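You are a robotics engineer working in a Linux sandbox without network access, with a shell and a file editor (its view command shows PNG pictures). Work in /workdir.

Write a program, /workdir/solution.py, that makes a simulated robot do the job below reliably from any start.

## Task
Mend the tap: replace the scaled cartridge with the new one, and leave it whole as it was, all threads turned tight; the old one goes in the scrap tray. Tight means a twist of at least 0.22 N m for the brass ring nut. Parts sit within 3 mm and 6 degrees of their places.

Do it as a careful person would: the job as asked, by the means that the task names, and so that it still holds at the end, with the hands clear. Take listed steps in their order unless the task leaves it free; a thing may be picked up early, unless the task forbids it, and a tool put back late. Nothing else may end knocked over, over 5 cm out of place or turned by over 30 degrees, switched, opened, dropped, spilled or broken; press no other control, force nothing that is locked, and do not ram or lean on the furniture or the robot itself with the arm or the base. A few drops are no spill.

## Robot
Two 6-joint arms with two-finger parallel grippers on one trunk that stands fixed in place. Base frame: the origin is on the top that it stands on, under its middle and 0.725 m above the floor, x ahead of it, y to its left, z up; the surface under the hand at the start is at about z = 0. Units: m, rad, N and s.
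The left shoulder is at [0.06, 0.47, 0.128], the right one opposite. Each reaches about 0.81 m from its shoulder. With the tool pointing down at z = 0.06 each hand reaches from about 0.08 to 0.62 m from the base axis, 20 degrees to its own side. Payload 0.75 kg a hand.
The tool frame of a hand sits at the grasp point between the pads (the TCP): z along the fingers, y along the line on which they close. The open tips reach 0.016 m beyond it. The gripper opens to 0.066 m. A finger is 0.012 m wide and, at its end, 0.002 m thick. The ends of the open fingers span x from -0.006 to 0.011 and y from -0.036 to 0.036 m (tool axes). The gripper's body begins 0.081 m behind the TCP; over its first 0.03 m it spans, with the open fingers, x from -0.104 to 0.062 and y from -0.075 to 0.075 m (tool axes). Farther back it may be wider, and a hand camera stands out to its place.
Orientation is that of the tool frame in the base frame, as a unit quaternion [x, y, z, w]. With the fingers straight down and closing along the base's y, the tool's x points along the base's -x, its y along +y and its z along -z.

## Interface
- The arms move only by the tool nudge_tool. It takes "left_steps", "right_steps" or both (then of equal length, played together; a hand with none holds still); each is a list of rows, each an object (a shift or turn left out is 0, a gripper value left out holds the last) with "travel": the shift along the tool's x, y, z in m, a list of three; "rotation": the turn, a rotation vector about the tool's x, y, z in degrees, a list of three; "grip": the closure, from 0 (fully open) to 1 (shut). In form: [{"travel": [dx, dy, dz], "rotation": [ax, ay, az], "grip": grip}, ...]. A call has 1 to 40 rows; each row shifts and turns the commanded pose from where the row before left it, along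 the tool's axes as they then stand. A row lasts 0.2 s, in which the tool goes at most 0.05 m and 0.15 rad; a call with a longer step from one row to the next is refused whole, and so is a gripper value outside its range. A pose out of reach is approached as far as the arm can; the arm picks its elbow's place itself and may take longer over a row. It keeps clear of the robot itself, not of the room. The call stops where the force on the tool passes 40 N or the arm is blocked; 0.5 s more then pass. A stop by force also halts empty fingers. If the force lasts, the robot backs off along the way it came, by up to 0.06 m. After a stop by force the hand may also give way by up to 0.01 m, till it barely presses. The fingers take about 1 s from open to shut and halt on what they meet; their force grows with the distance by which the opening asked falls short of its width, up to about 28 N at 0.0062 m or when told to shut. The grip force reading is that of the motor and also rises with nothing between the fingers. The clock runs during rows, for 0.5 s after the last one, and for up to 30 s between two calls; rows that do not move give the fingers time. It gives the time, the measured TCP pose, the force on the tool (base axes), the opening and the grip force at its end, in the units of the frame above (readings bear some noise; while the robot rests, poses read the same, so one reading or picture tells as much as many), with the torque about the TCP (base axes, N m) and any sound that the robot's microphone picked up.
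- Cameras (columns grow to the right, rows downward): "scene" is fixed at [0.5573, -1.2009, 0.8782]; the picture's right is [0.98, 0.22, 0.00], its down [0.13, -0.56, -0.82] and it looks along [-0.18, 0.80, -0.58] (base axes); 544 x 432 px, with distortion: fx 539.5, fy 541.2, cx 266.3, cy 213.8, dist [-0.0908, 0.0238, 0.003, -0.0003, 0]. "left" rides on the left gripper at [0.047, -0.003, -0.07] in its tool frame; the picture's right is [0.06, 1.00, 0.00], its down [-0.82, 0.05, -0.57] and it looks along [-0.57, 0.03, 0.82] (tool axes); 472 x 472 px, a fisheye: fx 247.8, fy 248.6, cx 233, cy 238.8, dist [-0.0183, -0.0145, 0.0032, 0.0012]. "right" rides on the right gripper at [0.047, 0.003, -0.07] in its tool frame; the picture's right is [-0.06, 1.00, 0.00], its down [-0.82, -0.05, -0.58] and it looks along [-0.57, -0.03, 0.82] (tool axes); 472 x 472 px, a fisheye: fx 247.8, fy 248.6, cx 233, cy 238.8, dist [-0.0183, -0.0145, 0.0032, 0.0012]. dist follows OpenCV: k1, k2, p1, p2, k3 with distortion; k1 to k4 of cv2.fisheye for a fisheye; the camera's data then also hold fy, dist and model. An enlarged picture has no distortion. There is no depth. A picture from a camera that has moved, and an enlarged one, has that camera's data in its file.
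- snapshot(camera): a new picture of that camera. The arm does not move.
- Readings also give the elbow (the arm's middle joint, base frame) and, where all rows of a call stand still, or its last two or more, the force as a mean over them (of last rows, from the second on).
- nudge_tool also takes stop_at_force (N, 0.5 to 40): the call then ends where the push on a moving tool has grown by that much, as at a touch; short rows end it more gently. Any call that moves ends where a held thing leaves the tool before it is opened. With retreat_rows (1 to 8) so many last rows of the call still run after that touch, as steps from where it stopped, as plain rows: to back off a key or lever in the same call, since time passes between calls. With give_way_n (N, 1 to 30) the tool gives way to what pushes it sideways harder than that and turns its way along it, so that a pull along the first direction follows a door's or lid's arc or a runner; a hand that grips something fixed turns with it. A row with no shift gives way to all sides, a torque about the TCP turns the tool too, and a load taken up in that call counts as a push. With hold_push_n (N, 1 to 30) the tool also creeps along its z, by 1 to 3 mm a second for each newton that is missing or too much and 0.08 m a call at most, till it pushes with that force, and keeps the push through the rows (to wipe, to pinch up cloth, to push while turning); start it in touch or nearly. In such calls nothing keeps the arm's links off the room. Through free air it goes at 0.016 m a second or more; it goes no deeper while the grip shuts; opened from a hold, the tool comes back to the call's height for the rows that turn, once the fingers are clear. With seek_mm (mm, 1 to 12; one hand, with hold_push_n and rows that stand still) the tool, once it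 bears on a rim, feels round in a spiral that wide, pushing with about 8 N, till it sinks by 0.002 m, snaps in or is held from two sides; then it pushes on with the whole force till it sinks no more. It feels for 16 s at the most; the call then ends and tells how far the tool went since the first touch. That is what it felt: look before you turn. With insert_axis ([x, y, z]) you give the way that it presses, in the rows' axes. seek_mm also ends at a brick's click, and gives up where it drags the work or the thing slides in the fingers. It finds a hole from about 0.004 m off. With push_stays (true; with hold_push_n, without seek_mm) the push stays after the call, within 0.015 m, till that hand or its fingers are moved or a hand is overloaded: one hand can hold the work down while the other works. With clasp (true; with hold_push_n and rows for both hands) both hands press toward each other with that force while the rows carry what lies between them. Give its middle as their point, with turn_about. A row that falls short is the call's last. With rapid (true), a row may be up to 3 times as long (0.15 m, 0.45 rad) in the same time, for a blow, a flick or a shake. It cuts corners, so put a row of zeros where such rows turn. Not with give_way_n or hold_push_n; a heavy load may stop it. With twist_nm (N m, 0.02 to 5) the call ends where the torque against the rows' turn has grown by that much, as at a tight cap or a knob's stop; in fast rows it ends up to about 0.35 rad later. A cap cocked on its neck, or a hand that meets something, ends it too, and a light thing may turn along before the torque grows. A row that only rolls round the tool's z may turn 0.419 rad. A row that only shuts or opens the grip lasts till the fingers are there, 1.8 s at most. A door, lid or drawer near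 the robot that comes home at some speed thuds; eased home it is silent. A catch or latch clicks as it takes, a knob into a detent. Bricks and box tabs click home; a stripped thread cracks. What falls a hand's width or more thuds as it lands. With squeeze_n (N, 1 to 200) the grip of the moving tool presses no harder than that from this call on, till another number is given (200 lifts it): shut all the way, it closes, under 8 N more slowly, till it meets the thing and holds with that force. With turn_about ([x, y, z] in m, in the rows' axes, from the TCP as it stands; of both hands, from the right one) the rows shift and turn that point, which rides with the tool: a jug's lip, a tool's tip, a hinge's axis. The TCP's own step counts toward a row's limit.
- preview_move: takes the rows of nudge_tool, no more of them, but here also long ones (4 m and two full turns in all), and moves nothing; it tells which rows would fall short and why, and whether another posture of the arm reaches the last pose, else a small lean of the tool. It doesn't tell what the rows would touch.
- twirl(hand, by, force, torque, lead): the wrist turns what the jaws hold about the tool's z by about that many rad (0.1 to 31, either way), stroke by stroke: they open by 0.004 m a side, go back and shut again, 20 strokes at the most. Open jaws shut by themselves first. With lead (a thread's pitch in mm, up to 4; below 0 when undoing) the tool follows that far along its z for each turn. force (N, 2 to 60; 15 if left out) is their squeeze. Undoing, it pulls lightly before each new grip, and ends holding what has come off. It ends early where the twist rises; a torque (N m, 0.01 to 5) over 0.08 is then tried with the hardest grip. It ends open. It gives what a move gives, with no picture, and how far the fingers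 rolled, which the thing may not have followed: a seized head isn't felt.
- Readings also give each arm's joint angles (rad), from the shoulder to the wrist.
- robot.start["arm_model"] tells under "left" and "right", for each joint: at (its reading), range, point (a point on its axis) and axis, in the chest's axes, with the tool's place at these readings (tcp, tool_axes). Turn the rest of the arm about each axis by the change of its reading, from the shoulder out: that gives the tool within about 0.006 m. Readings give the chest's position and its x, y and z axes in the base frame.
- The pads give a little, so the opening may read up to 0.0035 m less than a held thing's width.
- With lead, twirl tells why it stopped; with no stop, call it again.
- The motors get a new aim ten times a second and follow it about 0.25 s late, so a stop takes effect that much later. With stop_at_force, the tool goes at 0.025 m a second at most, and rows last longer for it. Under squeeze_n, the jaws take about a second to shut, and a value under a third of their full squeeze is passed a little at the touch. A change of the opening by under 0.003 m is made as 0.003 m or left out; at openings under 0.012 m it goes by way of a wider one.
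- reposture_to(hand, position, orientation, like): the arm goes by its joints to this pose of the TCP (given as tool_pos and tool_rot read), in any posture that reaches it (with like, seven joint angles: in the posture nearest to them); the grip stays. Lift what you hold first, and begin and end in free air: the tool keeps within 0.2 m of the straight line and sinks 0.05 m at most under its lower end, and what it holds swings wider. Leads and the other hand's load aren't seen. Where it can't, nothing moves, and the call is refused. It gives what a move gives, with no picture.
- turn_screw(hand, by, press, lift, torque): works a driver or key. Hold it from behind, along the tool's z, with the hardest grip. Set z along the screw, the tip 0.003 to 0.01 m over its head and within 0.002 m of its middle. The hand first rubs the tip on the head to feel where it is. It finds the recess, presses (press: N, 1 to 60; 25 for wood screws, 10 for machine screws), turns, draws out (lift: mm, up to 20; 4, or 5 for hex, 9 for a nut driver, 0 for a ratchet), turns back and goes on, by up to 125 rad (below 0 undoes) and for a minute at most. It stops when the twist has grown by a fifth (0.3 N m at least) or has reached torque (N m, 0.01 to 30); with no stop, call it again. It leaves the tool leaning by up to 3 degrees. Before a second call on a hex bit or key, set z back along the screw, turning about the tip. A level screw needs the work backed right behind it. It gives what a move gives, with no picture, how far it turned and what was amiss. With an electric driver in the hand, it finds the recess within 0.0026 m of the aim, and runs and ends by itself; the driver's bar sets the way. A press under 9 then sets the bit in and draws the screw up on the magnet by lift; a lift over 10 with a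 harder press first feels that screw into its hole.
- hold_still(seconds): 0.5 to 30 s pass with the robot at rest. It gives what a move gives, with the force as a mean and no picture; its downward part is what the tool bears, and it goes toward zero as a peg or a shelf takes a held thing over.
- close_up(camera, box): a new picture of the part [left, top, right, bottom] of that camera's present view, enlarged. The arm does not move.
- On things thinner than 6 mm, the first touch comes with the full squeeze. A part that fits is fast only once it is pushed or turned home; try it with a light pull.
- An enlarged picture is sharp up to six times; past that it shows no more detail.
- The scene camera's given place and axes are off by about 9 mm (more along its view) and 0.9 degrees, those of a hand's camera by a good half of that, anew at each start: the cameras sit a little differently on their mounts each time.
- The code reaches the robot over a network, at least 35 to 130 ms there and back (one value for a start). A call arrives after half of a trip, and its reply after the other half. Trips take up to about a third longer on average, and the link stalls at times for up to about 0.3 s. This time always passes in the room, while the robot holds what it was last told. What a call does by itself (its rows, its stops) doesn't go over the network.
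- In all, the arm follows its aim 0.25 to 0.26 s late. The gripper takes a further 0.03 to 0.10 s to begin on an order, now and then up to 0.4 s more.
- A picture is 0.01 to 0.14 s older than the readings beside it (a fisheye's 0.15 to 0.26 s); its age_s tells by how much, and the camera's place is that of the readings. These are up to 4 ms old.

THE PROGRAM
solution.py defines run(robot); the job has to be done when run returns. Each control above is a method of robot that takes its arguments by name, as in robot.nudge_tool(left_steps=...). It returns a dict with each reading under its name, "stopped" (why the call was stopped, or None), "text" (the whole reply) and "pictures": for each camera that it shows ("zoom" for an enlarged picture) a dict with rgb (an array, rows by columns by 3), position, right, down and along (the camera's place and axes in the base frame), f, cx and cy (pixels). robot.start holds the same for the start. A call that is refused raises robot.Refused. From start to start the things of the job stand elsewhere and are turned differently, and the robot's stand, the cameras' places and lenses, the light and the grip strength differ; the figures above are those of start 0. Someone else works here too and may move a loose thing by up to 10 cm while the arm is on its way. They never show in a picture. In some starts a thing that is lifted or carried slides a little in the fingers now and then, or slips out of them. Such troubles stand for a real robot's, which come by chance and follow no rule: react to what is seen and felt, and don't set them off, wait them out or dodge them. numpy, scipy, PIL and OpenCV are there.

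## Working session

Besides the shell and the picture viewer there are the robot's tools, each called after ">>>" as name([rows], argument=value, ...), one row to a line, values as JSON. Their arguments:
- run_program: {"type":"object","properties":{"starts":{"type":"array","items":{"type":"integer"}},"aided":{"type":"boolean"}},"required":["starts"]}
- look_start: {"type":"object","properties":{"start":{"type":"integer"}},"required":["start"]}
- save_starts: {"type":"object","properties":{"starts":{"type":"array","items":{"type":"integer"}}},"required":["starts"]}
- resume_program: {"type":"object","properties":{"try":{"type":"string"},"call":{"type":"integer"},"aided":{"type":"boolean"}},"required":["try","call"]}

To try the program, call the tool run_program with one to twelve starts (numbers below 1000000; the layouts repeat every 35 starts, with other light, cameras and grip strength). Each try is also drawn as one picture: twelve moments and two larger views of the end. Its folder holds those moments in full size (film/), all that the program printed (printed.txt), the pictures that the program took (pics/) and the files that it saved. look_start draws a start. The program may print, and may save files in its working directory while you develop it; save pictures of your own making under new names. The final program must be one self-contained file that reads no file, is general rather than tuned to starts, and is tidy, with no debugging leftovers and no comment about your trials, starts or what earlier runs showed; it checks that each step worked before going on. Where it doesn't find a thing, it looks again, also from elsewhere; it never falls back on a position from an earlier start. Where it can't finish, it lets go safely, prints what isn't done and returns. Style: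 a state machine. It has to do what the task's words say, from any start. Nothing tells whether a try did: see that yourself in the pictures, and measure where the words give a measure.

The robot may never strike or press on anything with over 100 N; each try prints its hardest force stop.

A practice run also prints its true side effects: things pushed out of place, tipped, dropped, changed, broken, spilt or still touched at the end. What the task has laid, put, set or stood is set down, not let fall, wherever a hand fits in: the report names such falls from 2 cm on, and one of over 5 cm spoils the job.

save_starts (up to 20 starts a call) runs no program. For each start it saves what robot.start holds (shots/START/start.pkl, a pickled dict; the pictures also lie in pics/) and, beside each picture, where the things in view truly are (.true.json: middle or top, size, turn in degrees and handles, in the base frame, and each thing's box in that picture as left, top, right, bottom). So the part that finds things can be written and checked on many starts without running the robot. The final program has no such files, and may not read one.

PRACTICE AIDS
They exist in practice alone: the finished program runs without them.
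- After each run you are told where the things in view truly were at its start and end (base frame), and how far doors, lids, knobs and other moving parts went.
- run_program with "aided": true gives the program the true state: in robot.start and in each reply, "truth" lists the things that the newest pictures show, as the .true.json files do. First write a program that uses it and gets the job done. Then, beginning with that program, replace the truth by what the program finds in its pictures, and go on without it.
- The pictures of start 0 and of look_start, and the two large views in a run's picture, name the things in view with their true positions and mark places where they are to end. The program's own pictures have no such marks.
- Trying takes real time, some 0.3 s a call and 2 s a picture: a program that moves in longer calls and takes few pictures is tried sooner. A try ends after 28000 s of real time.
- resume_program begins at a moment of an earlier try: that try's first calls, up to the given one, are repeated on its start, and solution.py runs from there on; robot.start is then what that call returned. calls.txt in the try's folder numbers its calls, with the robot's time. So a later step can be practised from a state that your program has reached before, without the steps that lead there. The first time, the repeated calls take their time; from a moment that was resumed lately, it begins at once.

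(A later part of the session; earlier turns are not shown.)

View /workdir/pics/a.png

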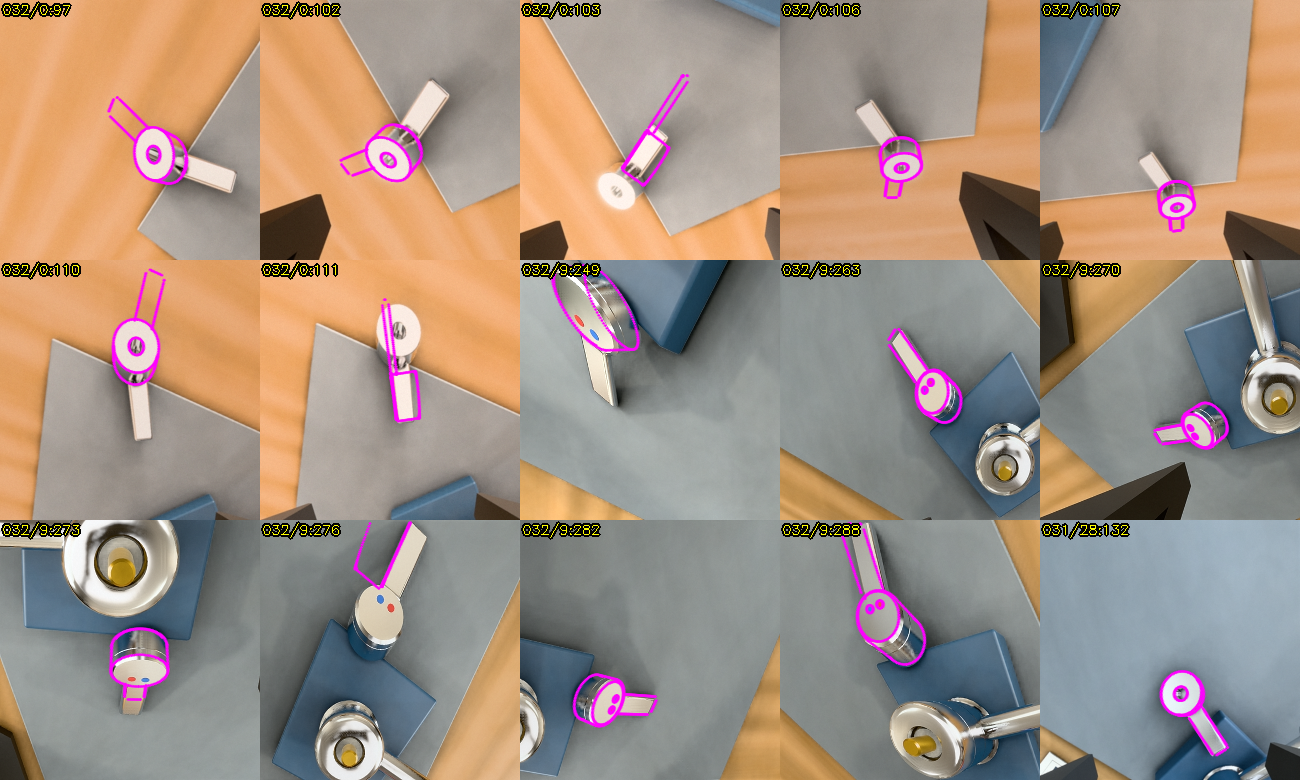

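```bash
cd /workdir && ls && wc -l src/*.py
```

```text
dev
pics
runs
shots
solution.py
src
src_025
src_029
src_030
start0
tools
  296 src/p1_base.py
  272 src/p2_arm.py
  200 src/p3_parts.py
  455 src/p4_scene.py
  529 src/p5_job.py
 1752 total
```

```bash
cd /workdir && cat src/p1_base.py src/p2_arm.py
```

```text
"""Mend a mixer tap: swap its scaled cartridge for the new one.

The right hand does the work, guided by its own camera. The blue plate under the tap is the
landmark: it gives the work frame (origin on the tap's axis, z up from the table, the spout
toward -x) and, seen from several sides, the errors of the arm's joints and camera mount.
"""
from collections import Counter
from contextlib import suppress
from dataclasses import dataclass
from itertools import cycle, islice, product

import cv2
import numpy as np
from numpy.linalg import inv, norm
from scipy.ndimage import gaussian_filter1d
from scipy.spatial import cKDTree
from scipy.spatial.transform import Rotation

JOINTS = [0, 1, 3, 4, 5, 6]                       # the readings that belong to real joints
STIFFNESS = np.array([43, 265, 227, 78, 37, 10])  # of the joints, N m per rad
REACH = 0.585                                     # from the shoulder to the wrist, with a margin
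ROLL = 2.9                                        # the wrist's roll to either side, with a margin
PAD = np.array([0.0025, 0.0, 0.008])              # where the pads hold best, in the tool frame
TIP = np.array([0.003, 0.0, 0.0155])              # the ends of the fingers, in the tool frame
OPEN = 0.066                                      # the widest opening of the fingers
LEANS = np.arange(0.0, 0.91, 0.15)                # with which the fingers may take a part
SWING = (0.9, 0.9 - np.pi / 2)                    # the two leans between which a part gets a quarter turn
YAWS = np.arange(0.0, 2 * np.pi, 0.2)             # at which a fallen part is looked for
SKEW = 0.7                                        # fingers that lean far point this much aside, to keep the wrist bent
DRAG = 3.0                                        # what friction adds to the upward force on the way down
TOUCH = 4.0                                       # the force, beyond friction, that counts as a touch
ORIGIN = np.zeros(3)
UP = np.array([0.0, 0.0, 1.0])
LEVEL = np.array([1.0, 1.0, 0.0])

BOARD = 0.012                                     # height of the board's top
TRAVEL = 0.205                                    # height at which the hand and its load clear the tap
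PLATE_HALF = np.array([0.06, 0.07, 0.01435])
PLATE_MIDDLE = np.array([0.0, 0.0, 0.02765])
PLATE_TOP = PLATE_MIDDLE[2] + PLATE_HALF[2]
DOTS = np.array([[-0.008, -0.005, 0.024], [-0.008, 0.005, 0.024]])   # blue and red, on the lever
TRAY_HALF = np.array([0.05, 0.065])
TRAY_FLOOR = 0.016
NUT_HOME = 0.099                                  # height of the nut's foot when it is tight
PITCH = 0.0015
STROKE = np.radians(300)                          # a whole number of the nut's flats
TIGHT = 0.22                                      # the least twist that counts as tight, N m
ATTEMPTS = 6                                      # at each step of the job
LOOKOUTS = [(0.9, 0.34), (0.4, 0.28), (1.2, 0.38), (0.7, 0.24), (-0.1, 0.28)]   # bearing and distance from the shoulder
CALIBRATION_VIEWS = [                             # the wrist's roll, the tool's place and its lean
    (0.0, [0, 0, 0.25], (0, 0)), (0.0, [-0.04, 0.07, 0.22], (-0.25, 0)), (0.0, [-0.04, -0.07, 0.22], (0.25, 0)),
    (0.0, [0.06, 0, 0.22], (0, 0.3)), (0.0, [-0.07, 0, 0.22], (0, -0.2)),
    *[(roll, [0, 0, 0.195], (0, 0)) for roll in (0.0, 1.2, 2.4, -1.2, -2.4)]]


class Trouble(Exception):
    """A step did not work."""


# ---------------------------------------------------------------- geometry

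def pose(rotation=np.eye(3), place=ORIGIN):
    matrix = np.eye(4)
    matrix[:3, :3], matrix[:3, 3] = rotation, place
    return matrix


def apply(frame, points):
    return np.asarray(points) @ frame[:3, :3].T + frame[:3, 3]


def unit(vectors):
    return vectors / np.maximum(norm(vectors, axis=-1, keepdims=True), 1e-12)


def about(vector):
    return Rotation.from_rotvec(vector).as_matrix()


def rotvec(rotation):
    return Rotation.from_matrix(rotation).as_rotvec()


def tidy(rotation):
    return Rotation.from_matrix(rotation).as_matrix()


def turned(yaw):
    return about([0.0, 0.0, yaw])


def motion(six):
    """The frame given by a shift and a rotation vector."""
    return pose(about(six[3:]), six[:3])


def heading(vector):
    return np.arctan2(vector[1], vector[0])


def wrap(angle):
    return (angle + np.pi) % (2 * np.pi) - np.pi


def beyond(values, slack):
    """By how much the values exceed the slack, either way."""
    return values - np.clip(values, -slack, slack)


def down(yaw, lean=0.0):
    """The tool pointing down, its camera looking toward the yaw, its fingers leaning that way too."""
    return turned(yaw) @ about([0.0, -lean, 0.0]) @ np.diag([-1.0, 1.0, -1.0])


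def yaw_of(frame):
    """The yaw of an upright part, or of the tool as down() takes it."""
    return wrap(heading(frame[:, 1]) - np.pi / 2)


def raised(frame, rise):
    return pose(place=rise * UP) @ frame


def at_height(frame, height):
    return raised(frame, height - frame[2, 3])


def lean_of(tool):
    """The tool's lean, as down() takes it."""
    return np.arctan2(-tool[2, 0], -tool[2, 2])


def upright(frame):
    return frame[2, 2] > 0.95


def on_side(frame):
    return abs(frame[2, 2]) < 0.5


def behind(solids, eye, points):
    """Which points upright cylinders about the z axis hide from the eye."""
    way = points - eye
    hidden = np.zeros(points.shape[:-1], bool)
    nearest = -(way[..., :2] @ eye[:2]) / np.maximum((way[..., :2] ** 2).sum(-1), 1e-12)
    for radius, bottom, top in solids:
        ends = np.clip([(z - eye[2]) / (way[..., 2] + 1e-12) for z in (bottom, top)], 0, 1)
        share = np.clip(nearest, ends.min(0), ends.max(0))
        hidden |= (ends.min(0) < ends.max(0)) & (norm(eye[:2] + share[..., None] * way[..., :2], axis=-1) < radius)
    return hidden


def solve(residuals, start, scale, spread, rounds=3):
    """Robust least squares; spread is how far from zero each unknown is expected to lie."""
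    x = np.array(start, float)
    for _ in range(rounds):
        r = residuals(x)
        slopes = np.transpose([(residuals(x + 1e-6 * e) - r) / 1e-6 for e in np.eye(len(x))])
        weights = 1 / (1 + (r / scale) ** 2) ** 2 / scale ** 2
        curvature = slopes.T @ (slopes * weights[:, None]) + np.diag(1 / np.square(spread))
        x -= np.linalg.solve(curvature, slopes.T @ (weights * r) + x / np.square(spread))
    return x


# ---------------------------------------------------------------- pictures

class View:
    """A picture of the hand camera, plain (a fisheye's) or enlarged, with the poses of camera and hand."""

    def __init__(self, picture, arm):
        self.rgb = picture["rgb"].astype(np.float32)
        self.focal = np.array([picture["f"], picture.get("fy", picture["f"])])
        self.centre = np.array([picture["cx"], picture["cy"]])
        self.bend = picture["dist"] if picture.get("model") == "fisheye" else None
        self.q, self.gap, self.tool = arm.q, arm.gap, arm.tool()
        self.pose = self.tool @ arm.mount
        self.part, self.grasp = arm.part, arm.grasp

    def scale(self, point):
        """Pixels to the metre at this point."""
        return self.focal[0] / norm(point - self.pose[:3, 3])

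    def stretch(self, angle):
        return 1 + sum(k * angle ** (2 * i + 2) for i, k in enumerate(self.bend))

    def project(self, points, camera=None):
        points = apply(inv(self.pose if camera is None else camera), points)
        if self.bend is None:
            flat = points[..., :2] / np.maximum(points[..., 2:], 1e-4)
        else:
            angle = np.arctan2(norm(points[..., :2], axis=-1, keepdims=True), points[..., 2:])
            flat = unit(points[..., :2]) * angle * self.stretch(angle)
        return flat * self.focal + self.centre

    def rays(self, pixels):
        flat = (np.asarray(pixels, float) - self.centre) / self.focal
        if self.bend is None:
            local = unit(np.concatenate([flat, np.ones_like(flat[..., :1])], -1))
        else:
            angle = radius = norm(flat, axis=-1, keepdims=True)
            for _ in range(8):
                angle = radius / self.stretch(angle)
            local = np.concatenate([unit(flat) * np.sin(angle), np.cos(angle)], -1)
        return local @ self.pose[:3, :3].T

    def inside(self, pixels, margin=4):
        size = np.array(self.rgb.shape[1::-1])
        within = ((pixels > margin) & (pixels < size - 1 - margin)).all(-1)
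        if self.bend is not None:
            within &= norm((pixels - self.centre) / self.focal, axis=-1) < 0.98
        return within

    def shows(self, points):
        """Which points lie in the picture and are not hidden by the fingers."""
        shown = self.inside(self.project(points))
        eye = apply(inv(self.tool), self.pose[:3, 3])
        way = apply(inv(self.tool), points) - eye
        for back in (-0.001, 0.001, 0.004, 0.008, 0.013, 0.019, 0.026, 0.034, 0.043, 0.053, 0.064, 0.076):
            share = (TIP[2] - back - eye[2]) / np.maximum(way[..., 2], 1e-6)
            ahead = eye[0] + share * way[..., 0] - TIP[0]
            aside = np.abs(eye[1] + share * way[..., 1]) - self.gap / 2
            shown &= ((share > 1) | (np.abs(ahead) > 0.007 + 0.33 * back)
                      | (aside < -0.0015) | (aside > 0.004 + 0.3 * back))
        return shown

    def shows_beyond(self, points):
        """The same, for points that the part in the hand may hide as well."""
        if self.part is None:
            return self.shows(points)
        local = inv(self.tool @ self.grasp)
        solids = [(radius + 0.004, bottom - 0.004, top) for radius, bottom, top in self.part.solids]
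        return self.shows(points) & ~behind(solids, apply(local, self.pose[:3, 3]), apply(local, points))

    def sample(self, pixels, image=None):
        columns, rows = np.moveaxis(pixels.astype(np.float32), -1, 0)
        image = self.rgb if image is None else image
        return cv2.remap(image, columns, rows, cv2.INTER_LINEAR, borderMode=cv2.BORDER_REPLICATE)

    def normals(self, points, outward, along):
        """The pixels of points on edges, and the edges' outward normals in the picture."""
        pixels = self.project(points)
        normals = unit(self.project(points + 1e-4 * along) - pixels)[:, ::-1] * [1, -1]
        away = ((self.project(points + 1e-4 * outward) - pixels) * normals).sum(1)
        return pixels, normals * np.where(away < 0, -1, 1)[:, None]

    def profiles(self, pixels, normals, reach):
        """The colours across edges: offsets in pixels, and a row of colours for each edge point."""
        offsets = np.arange(-reach, reach + 0.1, 0.5)
        lines = pixels[:, None] + offsets[:, None] * normals[:, None]
        sideways = (normals[:, ::-1] * [1, -1])[:, None]
        return offsets, sum(self.sample(lines + k * sideways) for k in (-1, 0, 1)) / 3


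class Map:
    """What a view shows on a square piece of a plane, which is the xy plane of a frame."""

    def __init__(self, view, frame, half, cell):
        steps = np.arange(-round(half / cell), round(half / cell) + 1) * cell
        self.cell = cell
        self.points = apply(frame, np.dstack([*np.meshgrid(steps, steps), np.zeros((len(steps),) * 2)]))
        self.rgb = view.sample(view.project(self.points))
        self.seen = view.shows_beyond(self.points)


def peaks(offsets, values):
    """Where along the offsets each row of values is highest."""
    best, rows = np.clip(values.argmax(1), 1, len(offsets) - 2), np.arange(len(values))
    before, top, after = (values[rows, best + k] for k in (-1, 0, 1))
    between = np.clip(0.5 * (before - after) / np.minimum(before - 2 * top + after, -1e-9), -1, 1)
    return offsets[best] + between * (offsets[1] - offsets[0])


def summits(values, count, apart):
    """The cells of the highest peaks of a map that lie some cells apart."""
    values, found = values.astype(np.float32), []
    for _ in range(count):
        cell = np.unravel_index(values.argmax(), values.shape)
        found.append(cell)
        cv2.circle(values, (int(cell[1]), int(cell[0])), int(apart), -1e9, -1)
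    return found


def blur(values, cells):
    return cv2.GaussianBlur(values.astype(np.float32), (0, 0), cells)


def ratio(rgb, top, bottom):
    return np.log((rgb[..., top] + 8) / (rgb[..., bottom] + 8))


def blueness(rgb):
    return ratio(rgb, 2, 0)


def redness(rgb):
    return ratio(rgb, 0, 1)


# ---------------------------------------------------------------- arm

class Chain:
    """Kinematics of one arm, as its motors tell them."""

    def __init__(self, model, chest):
        self.zero = np.array(model["at"])[JOINTS]
        self.points = np.array(model["point"])[JOINTS] + chest
        self.axes = unit(np.array(model["axis"])[JOINTS])
        self.home = pose(tidy(np.transpose(model["tool_axes"])), model["tcp"] + chest)

    def forward(self, q):
        """The tool's pose at these joint angles, and its Jacobian."""
        link, axes, points = np.eye(4), [], []
        turns = Rotation.from_rotvec(self.axes * (q - self.zero)[:, None]).as_matrix()
        for turn, point, axis in zip(turns, self.points, self.axes):
            axes.append(link[:3, :3] @ axis)
            points.append(apply(link, point))
            link = link @ pose(turn, point - turn @ point)
        tool = link @ self.home
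        return tool, np.c_[np.cross(axes, tool[:3, 3] - points), axes].T

    def inverse(self, goal, q):
        """The joint angles, near q, that put the tool at the goal."""
        for _ in range(40):
            tool, jacobian = self.forward(q)
            error = np.r_[goal[:3, 3] - tool[:3, 3], rotvec(goal[:3, :3] @ tool[:3, :3].T)]
            if np.abs(error).max() < 1e-6:
                return q
            step = np.linalg.solve(jacobian.T @ jacobian + 1e-8 * np.eye(6), jacobian.T @ error)
            q = q + step * min(1.0, 0.4 / np.abs(step).max())
        raise Trouble("a pose is out of reach")


class Arm:
    """One arm with its hand camera. Its poses are the readings, corrected by what calibration found."""

    def __init__(self, robot, side):
        start = robot.start
        self.robot, self.side = robot, side
        self.chain = Chain(start["arm_model"][side], np.round(start["chest position"], 3))
        self.shoulder = self.chain.points[1]
        self.wrist = apply(inv(self.chain.home), self.chain.points[4])
        self.told_mount = inv(self.chain.home) @ told_pose(start["pictures"][side])
        self.correct(np.zeros(12))
        self.part = None                 # what the fingers hold
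        self.grasp = None                # its pose in the tool frame
        self.snapped = False             # whether a part was heard to snap in
        self.strain = 0.0                # the upward force whose bending of the arm is being offset
        self.waist_stuck = False
        self.read(start)
        self.lens = View(start["pictures"][side], self)

    # --- the model

    def correct(self, errors):
        """Take on errors of the base's height, of the joints after the waist and of the camera's mount."""
        self.lift, self.offsets = errors[0], np.r_[0.0, errors[1:6]]
        self.mount = motion(errors[6:]) @ self.told_mount

    def read(self, reply):
        q = np.array(reply[self.side + "_joint angles"])[JOINTS]
        tool, jacobian = self.chain.forward(q)
        rounding, levers = reply[self.side + "_tool_pos"] - tool[:3, 3], jacobian[:3]
        self.q = q + levers.T @ np.linalg.solve(levers @ levers.T + 0.01 * np.eye(3), rounding)
        force = np.array(reply.get(self.side + "_mean force", reply[self.side + "_ft_force"]))
        self.borne, self.aside = force[2], force * LEVEL
        self.twist = reply[self.side + "_ft_torque"][2]
        self.gap = reply[self.side + "_finger_gap"]
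        self.stopped = reply["stopped"]
        self.snapped |= "snap" in str(reply.get("heard"))

    def tool(self, q=None):
        return raised(self.chain.forward((self.q if q is None else q) + self.offsets)[0], self.lift)

    def height(self):
        return self.tool()[2, 3]

    def bearing(self, place):
        """The tool's yaw over this place with the wrist in the middle of its roll."""
        return heading(place[:2] - self.shoulder[:2])

    def roll(self, goal):
        return wrap(self.bearing(goal[:, 3]) - yaw_of(goal))

    def joints(self, goal, near=None):
        if near is None:
            near = np.array([self.bearing(goal[:, 3]), 0.3, 1.4, 0.0, 1.4, self.roll(goal)])
        return self.chain.inverse(raised(goal, -self.lift), near + self.offsets) - self.offsets

    def bending(self, newtons):
        """How an upward force bends the joints, and how that shifts and turns the tool."""
        jacobian = self.chain.forward(self.q)[1]
        angles = newtons * jacobian[2] / STIFFNESS
        return angles, jacobian[:3] @ angles, jacobian[3:] @ angles

    def reaches(self, goal):
        return norm(apply(goal, self.wrist) - self.shoulder) < REACH

    def suits(self, goal):
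        """Whether the arm can work at the goal: within its reach and its roll, and with its wrist bent."""
        if self.reaches(raised(goal, 0.04)):
            with suppress(Trouble):
                q = self.joints(goal)
                return abs(q[5]) < ROLL and q[4] > 0.3
        return False

    def within_reach(self, goal):
        """The goal, drawn level toward the shoulder as far as is needed to reach it."""
        for _ in range(100):
            if self.reaches(goal):
                break
            goal = pose(place=turned(self.bearing(goal[:, 3])) @ [-0.004, 0, 0]) @ goal
        return goal

    # --- pictures

    def view(self, picture):
        self.q = self.chain.inverse(told_pose(picture) @ inv(self.told_mount), self.q)
        return View(picture, self)

    def snapshot(self):
        return self.view(self.robot.snapshot(camera=self.side)["pictures"][self.side])

    def close_up(self, middle, half):
        """An enlarged view of a box with these half sides."""
        corners = middle + np.multiply(half, [[x, y, z] for x in (-1, 1) for y in (-1, 1) for z in (-1, 1)])
        pixels = self.lens.project(corners, self.tool() @ self.mount)
        size = np.array(self.lens.rgb.shape[1::-1])
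        low = np.clip(pixels.min(0), 50, size - 90)
        high = np.clip(pixels.max(0), low + 40, size - 50)
        box = [int(edge) for edge in (*low, *high)]
        return self.view(self.robot.close_up(camera=self.side, box=box)["pictures"]["zoom"])

    # --- moves; the joints are soft, so each one shifts the command by what the measured pose lacks

    def nudge(self, rows, **options):
        for first in range(0, len(rows), 40):
            self.read(self.robot.nudge_tool(**{self.side + "_steps": rows[first:first + 40]}, **options))
            if self.stopped:
                return

    def open_to(self, gap):
        self.nudge([{"grip": float(np.clip(1 - gap / OPEN, 0, 1))}])

    def follow(self, path):
        rows, before = [], self.chain.forward(self.q)[0]
        for q in path:
            after = self.chain.forward(q)[0]
            step, before = inv(before) @ after, after
            rows.append(row(step[:3, 3], rotvec(step[:3, :3])))
        self.nudge(rows + [row()] * 2)
        self.strain = 0.0

    def move(self, goal, step=0.025):
        """Take the tool in a straight line to the goal. It comes to rest some millimetres off."""
        last, here = self.joints(goal), self.tool()
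        way = goal[:3, 3] - here[:3, 3]
        turn = np.abs(last - self.q)[[0, 3, 5]].sum() + norm(goal[:3, 2] - here[:3, 2])
        count = int(max(norm(way) / step, turn / 0.12)) + 1
        path = []
        for share in np.arange(1, count + 1) / count:
            q = self.q + share * (last - self.q)
            path.append(self.joints(pose(self.tool(q)[:3, :3], here[:3, 3] + share * way), q))
        self.follow(path)
        if self.stopped:
            raise Trouble(self.stopped)

    def travel(self, goal):
        """Go to the goal, or as near as the arm reaches, high enough on the way to clear everything."""
        here, goal = self.tool(), self.within_reach(goal)
        if norm(goal[:2, 3] - here[:2, 3]) > 0.03 or norm(goal[:3, :3] - here[:3, :3]) > 0.3:
            if here[2, 3] < TRAVEL - 0.02:
                self.move(self.within_reach(at_height(here, TRAVEL + 0.01)))
            if goal[2, 3] < TRAVEL:
                self.move(self.within_reach(at_height(goal, TRAVEL)))
        self.move(goal)

    def miss(self, goal, tip):
        """How far, along the level, a point of the tool frame is from where the goal would put it."""
        return (apply(goal, tip) - apply(self.tool(), tip)) * LEVEL

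    def steer(self, goal, rise, tip=PAD, gain=0.6):
        """One short step up or down that also brings the tip nearer to its vertical at the goal.

        A push or pull bends the arm sideways too, which would jam a part in its seat; that is offset."""
        here, miss, waist = self.tool(), self.miss(goal, tip), self.q[0]
        across = turned(self.bearing(here[:, 3]))[:, 1]
        if self.waist_stuck and abs(miss @ across) > 0.0004:
            miss += 0.0007 * np.sign(miss @ across) * across
        shift = np.clip(gain * miss, -0.004, 0.004) + rise * UP
        lean = np.clip(gain * beyond(rotvec(here[:3, :3].T @ goal[:3, :3]), 0.004), -0.02, 0.02)
        strain = beyond(self.borne, 2 * DRAG)
        if rise > 0 > strain:      # the joints' friction makes the reading of a steady pull waver
            strain = min(strain, self.strain)
        _, bent, tipped = self.bending(strain - self.strain)
        shift = (shift - bent * LEVEL) @ here[:3, :3] - np.cross(lean, tip)
        self.nudge([row(shift, lean - tipped @ here[:3, :3])] + [row()] * 3)
        self.strain = 0.0 if self.stopped else strain
        self.waist_stuck = abs(self.q[0] - waist) < 0.0005

    def descend(self, goal, tip=PAD, limit=TOUCH, fine=0.002, coarse=0.008, gain=0.6):
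        """Come down to the goal in ever shorter steps. False if something bears the tool before that."""
        for _ in range(60):
            left = self.height() - goal[2, 3]
            if left < 0.4 * fine:
                return True
            self.steer(goal, -np.clip(left / 3, fine, coarse), tip, gain)
            if self.borne > DRAG + limit or self.stopped:
                break
        return False

    def trim(self, goal, tip=PAD, within=0.001):
        """Steer sideways until the tip is on its vertical, without letting the arm sink."""
        for _ in range(8):
            if norm(self.miss(goal, tip)) < within:
                return
            self.steer(goal, np.clip(0.5 * (goal[2, 3] - self.height()), 0.0, 0.002), tip)

    def pull(self, rise, limit):
        """Draw the tool up by this much, giving way to what pushes it aside. False if it is held back."""
        goal = raised(self.tool(), rise)
        for _ in range(40):
            if self.height() > goal[2, 3]:
                return True
            self.steer(pose(place=beyond(self.aside, 2 * DRAG) / 1500) @ goal, 0.003, gain=0.4)
            if self.borne < -limit or self.stopped:
                break
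        return False

    def push_more(self, newtons):
        """Wind the joints up so that the tool presses straight down this much harder."""
        self.follow([self.q - self.bending(newtons)[0]])

    def ease(self):
        """Take the push or pull off the tool."""
        for _ in range(12):
            if not -3 * DRAG < self.borne < DRAG + 2:
                self.steer(self.tool(), np.clip((self.borne - DRAG) / 3000, -0.004, 0.004), gain=0.0)

    def seek(self):
        """Let a part that bears on a rim feel its way in."""
        self.nudge([row()] * 10, hold_push_n=8, seek_mm=4, insert_axis=(-self.tool()[2, :3]).tolist())

    def swing(self, lean):
        """Swing the tool about its pads to this lean, pressing down all the while."""
        start = self.tool()
        for angle in np.linspace(lean_of(start), lean, 14):
            pads = apply(start, PAD) * LEVEL + (apply(self.tool(), PAD)[2] + (self.borne - 11) / 2000) * UP
            self.move(pose(down(yaw_of(start), angle), pads) @ pose(place=-PAD))

    def spin(self, angle, step, pitch=0.0, **options):
        """Roll the tool about its own axis, following a thread of this pitch."""
        count = int(abs(angle) / step) + 1
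        self.nudge([row(pitch * angle / count / (2 * np.pi) * UP, angle / count * UP)] * count, **options)

    def mean_twist(self):
        readings = [self.twist]
        for _ in range(3):
            self.read(self.robot.hold_still(seconds=0.5))
            readings.append(self.twist)
        return np.mean(readings)


def row(travel=ORIGIN, rotation=ORIGIN):
    return {"travel": travel.tolist(), "rotation": np.degrees(rotation).tolist()}


def told_pose(picture):
    return pose(tidy(np.c_[picture["right"], picture["down"], picture["along"]]), picture["position"])
```

```bash
cd /workdir && cat src/p3_parts.py
```

```text
# ---------------------------------------------------------------- the parts and their outlines

@dataclass(eq=False)
class Part:
    """A round part. Its frame lies in the middle of its foot, z up; the lever's handle is toward -x."""
    name: str
    solids: tuple        # cylinders that hide what is behind them: radius, bottom, top
    rings: tuple         # round edges: radius, height, fillet
    width: float         # the opening of the fingers that hold it
    hold: float          # the height on it at which the pads take it
    seat: float          # the height of its foot in the tap
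    rim: float           # the height of its foot where it may first catch on the way in
    push: float          # the force with which it is lowered into its place
    tints: tuple         # between these lies its blueness, taken from that of the board
    hollow: tuple = ()   # round edges that show only from below

    @property
    def radius(self):
        return self.solids[0][0]

    @property
    def height(self):
        return self.solids[-1][2]

    def middle(self, frame):
        return apply(frame, self.height / 2 * UP)

    def pads(self, frame):
        """Where the pads take it as it rests."""
        return apply(frame, (self.hold if upright(frame) or self in CARTRIDGES else self.height / 3) * UP)


BRASS = -0.9             # brass is less blue than this
CARTRIDGE = dict(solids=((0.0175, 0.0, 0.035), (0.011, 0.035, 0.042), (0.0058, 0.042, 0.063)),
                 rings=((0.0173, 0.0, 0), (0.0174, 0.035, 0), (0.0112, 0.036, 0), (0.0056, 0.0627, 0)),
                 width=0.0107, hold=0.0555, seat=0.074, rim=0.107, push=14)
OLD = Part("scaled cartridge", tints=(-1.3, -0.2), **CARTRIDGE)
NEW = Part("new cartridge", tints=(0.6, 9), **CARTRIDGE)
CARTRIDGES = OLD, NEW
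NUT = Part("brass ring nut", ((0.0245, 0.0, 0.014),), ((0.024, 0.0, 0), (0.0243, 0.0137, 0), (0.0114, 0.0135, 0)),
           width=0.048, hold=0.011, seat=0.1035, rim=0.108, push=5, tints=(-9, BRASS),
           hollow=((0.0202, 0.0, 0), (0.0112, 0.0125, 0)))
DOME = Part("chrome dome", ((0.028, 0.0, 0.016), (0.022, 0.016, 0.023)),
            ((0.028, 0.0, 0), (0.028, 0.0235, 0.0072), (0.012, 0.0235, 0)),
            width=0.0542, hold=0.0105, seat=0.097, rim=0.114, push=6, tints=(-0.5, 0.4),
            hollow=((0.0257, 0.0, 0), (0.012, 0.0225, 0)))
LEVER = Part("tap lever", ((0.021, 0.0, 0.024),), ((0.021, 0.024, 0.002), (0.0192, 0.024, 0)),
             width=0.0412, hold=0.012, seat=0.121, rim=0.137, push=6, tints=(-0.5, 0.4), hollow=((0.0068, 0.0, 0),))
HANDLE_MIDDLE = np.array([-0.0475, 0.0, 0.0212])
HANDLE_HALF = np.array([0.0275, 0.009, 0.0028])


def toppled(part, yaw, tilt=np.pi / 2):
    """The pose of a part whose body lies on the origin, its foot toward the yaw and its x down."""
    rotation = turned(yaw + np.pi) @ about([0.0, tilt, 0.0])
    return pose(rotation, part.radius * UP - part.solids[0][2] / 2 * rotation[:, 2])


def falls(part):
    """The poses, other than upright, in which the part may come to rest on the origin."""
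    sides, upturned = [toppled(part, yaw) for yaw in YAWS], pose(about([np.pi, 0.0, 0.0]), part.height * UP)
    if part is not LEVER:
        return sides + [upturned] * (part not in CARTRIDGES)
    propped = [motion([0, 0, 0.01, 0, tilt, 0]) @ face for tilt in (-0.45, 0.45) for face in (pose(), upturned)]
    return ([side @ pose(turned(roll)) for side in sides for roll in (-1.73, 1.73)]
            + [pose(turned(yaw)) @ rest for rest in (upturned, *propped) for yaw in YAWS])


def circle(radius, spacing=0.0015):
    """Outward and tangent directions round a level circle."""
    angles = np.linspace(0, 2 * np.pi, int(2 * np.pi * radius / spacing) + 12, endpoint=False)
    outward = np.c_[np.cos(angles), np.sin(angles), 0 * angles]
    return outward, np.cross(UP, outward)


def segment(first, last, outward, spacing=0.0015):
    """Points along a straight edge, with their outward and tangent directions."""
    points = np.linspace(first, last, int(norm(last - first) / spacing) + 3)[1:-1]
    return points, np.broadcast_to(outward, points.shape), np.broadcast_to(unit(last - first), points.shape)


def ring_outline(eye, radius, height, fillet):
    outward, along = circle(radius)
    points = (radius - fillet) * outward + (height - fillet) * UP
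    if not fillet:
        return points, outward, along
    side = unit(np.cross(points - eye, along))
    side *= np.sign(side[:, 2:])
    rounded = (side * outward).sum(1) > 0
    return (points + fillet * side)[rounded], side[rounded], along[rounded]


def box_outline(eye, middle, half, fillet, spacing):
    """The edges that make the silhouette of a rounded box."""
    for axis, along in enumerate(np.eye(3)):
        others = [(axis + 1) % 3, (axis + 2) % 3]
        for signs in ((-1, -1), (-1, 1), (1, -1), (1, 1)):
            if (signs * (eye - middle)[others] > half[others]).sum() == 1:
                corner = np.zeros(3)
                corner[others] = signs
                centre = middle + corner * (half - fillet)
                side = unit(np.cross(centre - eye, along))
                side *= np.sign(side @ corner)
                centre += fillet * side
                yield segment(centre - along * (half - fillet), centre + along * (half - fillet), side, spacing)


def joined(edges):
    return [np.vstack(column) for column in zip(*edges)]


def outline(part, view, frame):
    """The part's edges that the view can show: points, outward and tangent directions, in the part's frame."""
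    eye = apply(inv(frame), view.pose[:3, 3])
    edges = [ring_outline(eye, *ring) for ring in part.rings]
    for radius, bottom, top in part.solids[:1 if part is DOME else None]:
        if norm(eye[:2]) > radius:
            for sign in (-1, 1):
                side = turned(heading(eye) + sign * np.arccos(radius / norm(eye[:2])))[:, 0]
                edges.append(segment(radius * side + bottom * UP, radius * side + top * UP, side))
    if part is LEVER and frame[2, 2] > 0.5:
        outward, along = circle(0.003)
        edges += [(dot + 0.003 * outward, outward, along) for dot in DOTS]
    if part is LEVER and not upright(frame):
        edges += [ring_outline(eye, part.radius, 0.0, 0), *box_outline(eye, HANDLE_MIDDLE, HANDLE_HALF, 0.002, 0.0015)]
    cores = [(radius - 0.0007, bottom + 0.0005, top - 0.002) for radius, bottom, top in part.solids]
    outside = joined(edges)
    edges = [[column[~behind(cores, eye, outside[0])] for column in outside]]
    if unit(eye)[2] < -0.6:
        edges += [ring_outline(eye, *ring) for ring in part.hollow]
    points, outward, along = joined(edges)
    shown = view.shows(apply(frame, points))
    return points[shown], outward[shown], along[shown]


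def in_picture(view, frame, points, outward, along):
    return view.normals(apply(frame, points), outward @ frame[:3, :3].T, along @ frame[:3, :3].T)


def likeliest(part, view, frames, grain):
    """Of these poses, about a grain apart, the one that lays the part's outline on the most edges."""
    middle = frames[len(frames) // 2]
    points, outward, along = outline(part, view, middle)
    if len(points) < 20:
        return middle
    normals = in_picture(view, middle, points, outward, along)[1]
    soft = max(0.45 * grain * view.scale(middle[:3, 3]), 1.0)
    shades = blur(np.log(view.rgb + 30), soft)
    pixels = view.project(np.array([apply(frame, points) for frame in frames]))
    steps = view.sample(pixels + soft * normals, shades) - view.sample(pixels - soft * normals, shades)
    return frames[np.tanh(norm(steps, axis=-1) / 0.2).mean(1).argmax()]


def refine(part, view, frame, axes, spread):
    """Pull the part's pose onto the edges near its outline. It may move in the given axes by about the spread.

    Gives the pose and the share of the outline that then lies on an edge."""
    scale, share = view.scale(frame[:3, 3]), 0.0
    for reach in (0.002, 0.0012, 0.0008):
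        points, outward, along = outline(part, view, frame)
        if len(points) < 20:
            return frame, 0.0
        pixels, normals = in_picture(view, frame, points, outward, along)
        span = max(reach * scale, 2.0)
        offsets, colours = view.profiles(pixels, normals, round(span) + 4)
        steps = norm(gaussian_filter1d(np.log(colours + 30), 2.0, axis=1, order=1, mode="nearest"), axis=-1)
        crests = (steps > np.roll(steps, 1, 1)) & (steps >= np.roll(steps, -1, 1)) & (np.abs(offsets) <= span)
        merit = crests * (steps > 0.012) * np.tanh(steps / 0.08) * (1.5 - (offsets / span) ** 2)
        found = merit.max(1) > 0
        marks, normals = (pixels + offsets[merit.argmax(1), None] * normals)[found], normals[found]
        local = apply(inv(axes) @ frame, points[found])

        def misses(x):
            return ((view.project(apply(axes @ motion(x), local)) - marks) * normals).sum(1) / scale

        x = solve(misses, np.zeros(6), 0.6 * reach, spread)
        frame = axes @ motion(x) @ inv(axes) @ frame
        share = (np.abs(misses(x)) < 0.0005).sum() / len(points)
    return frame, share


def surface(solids):
    return np.vstack([radius * circle(radius, 0.02)[0] + z * UP for radius, *ends in solids for z in ends])


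def bulk(part):
    """Points that mark out the room that the part takes."""
    handle = HANDLE_MIDDLE + HANDLE_HALF * list(product((-1, 0, 1), (-1, 1), (0,)))
    return np.vstack([surface(part.solids)] + [handle] * (part is LEVER))


def clearance(tool, gap, points):
    """About how far the nearest of these points is from the fingers and the gripper's body."""
    x, y, z = apply(inv(tool), points).T
    back = TIP[2] - z
    fingers = np.max([np.abs(x - TIP[0]) - 0.008 - 0.33 * back, np.abs(y) - gap / 2 - 0.003 - 0.35 * back, -back], 0)
    body = np.max([x - 0.065, -0.105 - x, np.abs(y) - 0.075, z + 0.07], 0)
    return np.minimum(fingers, body).min()
```

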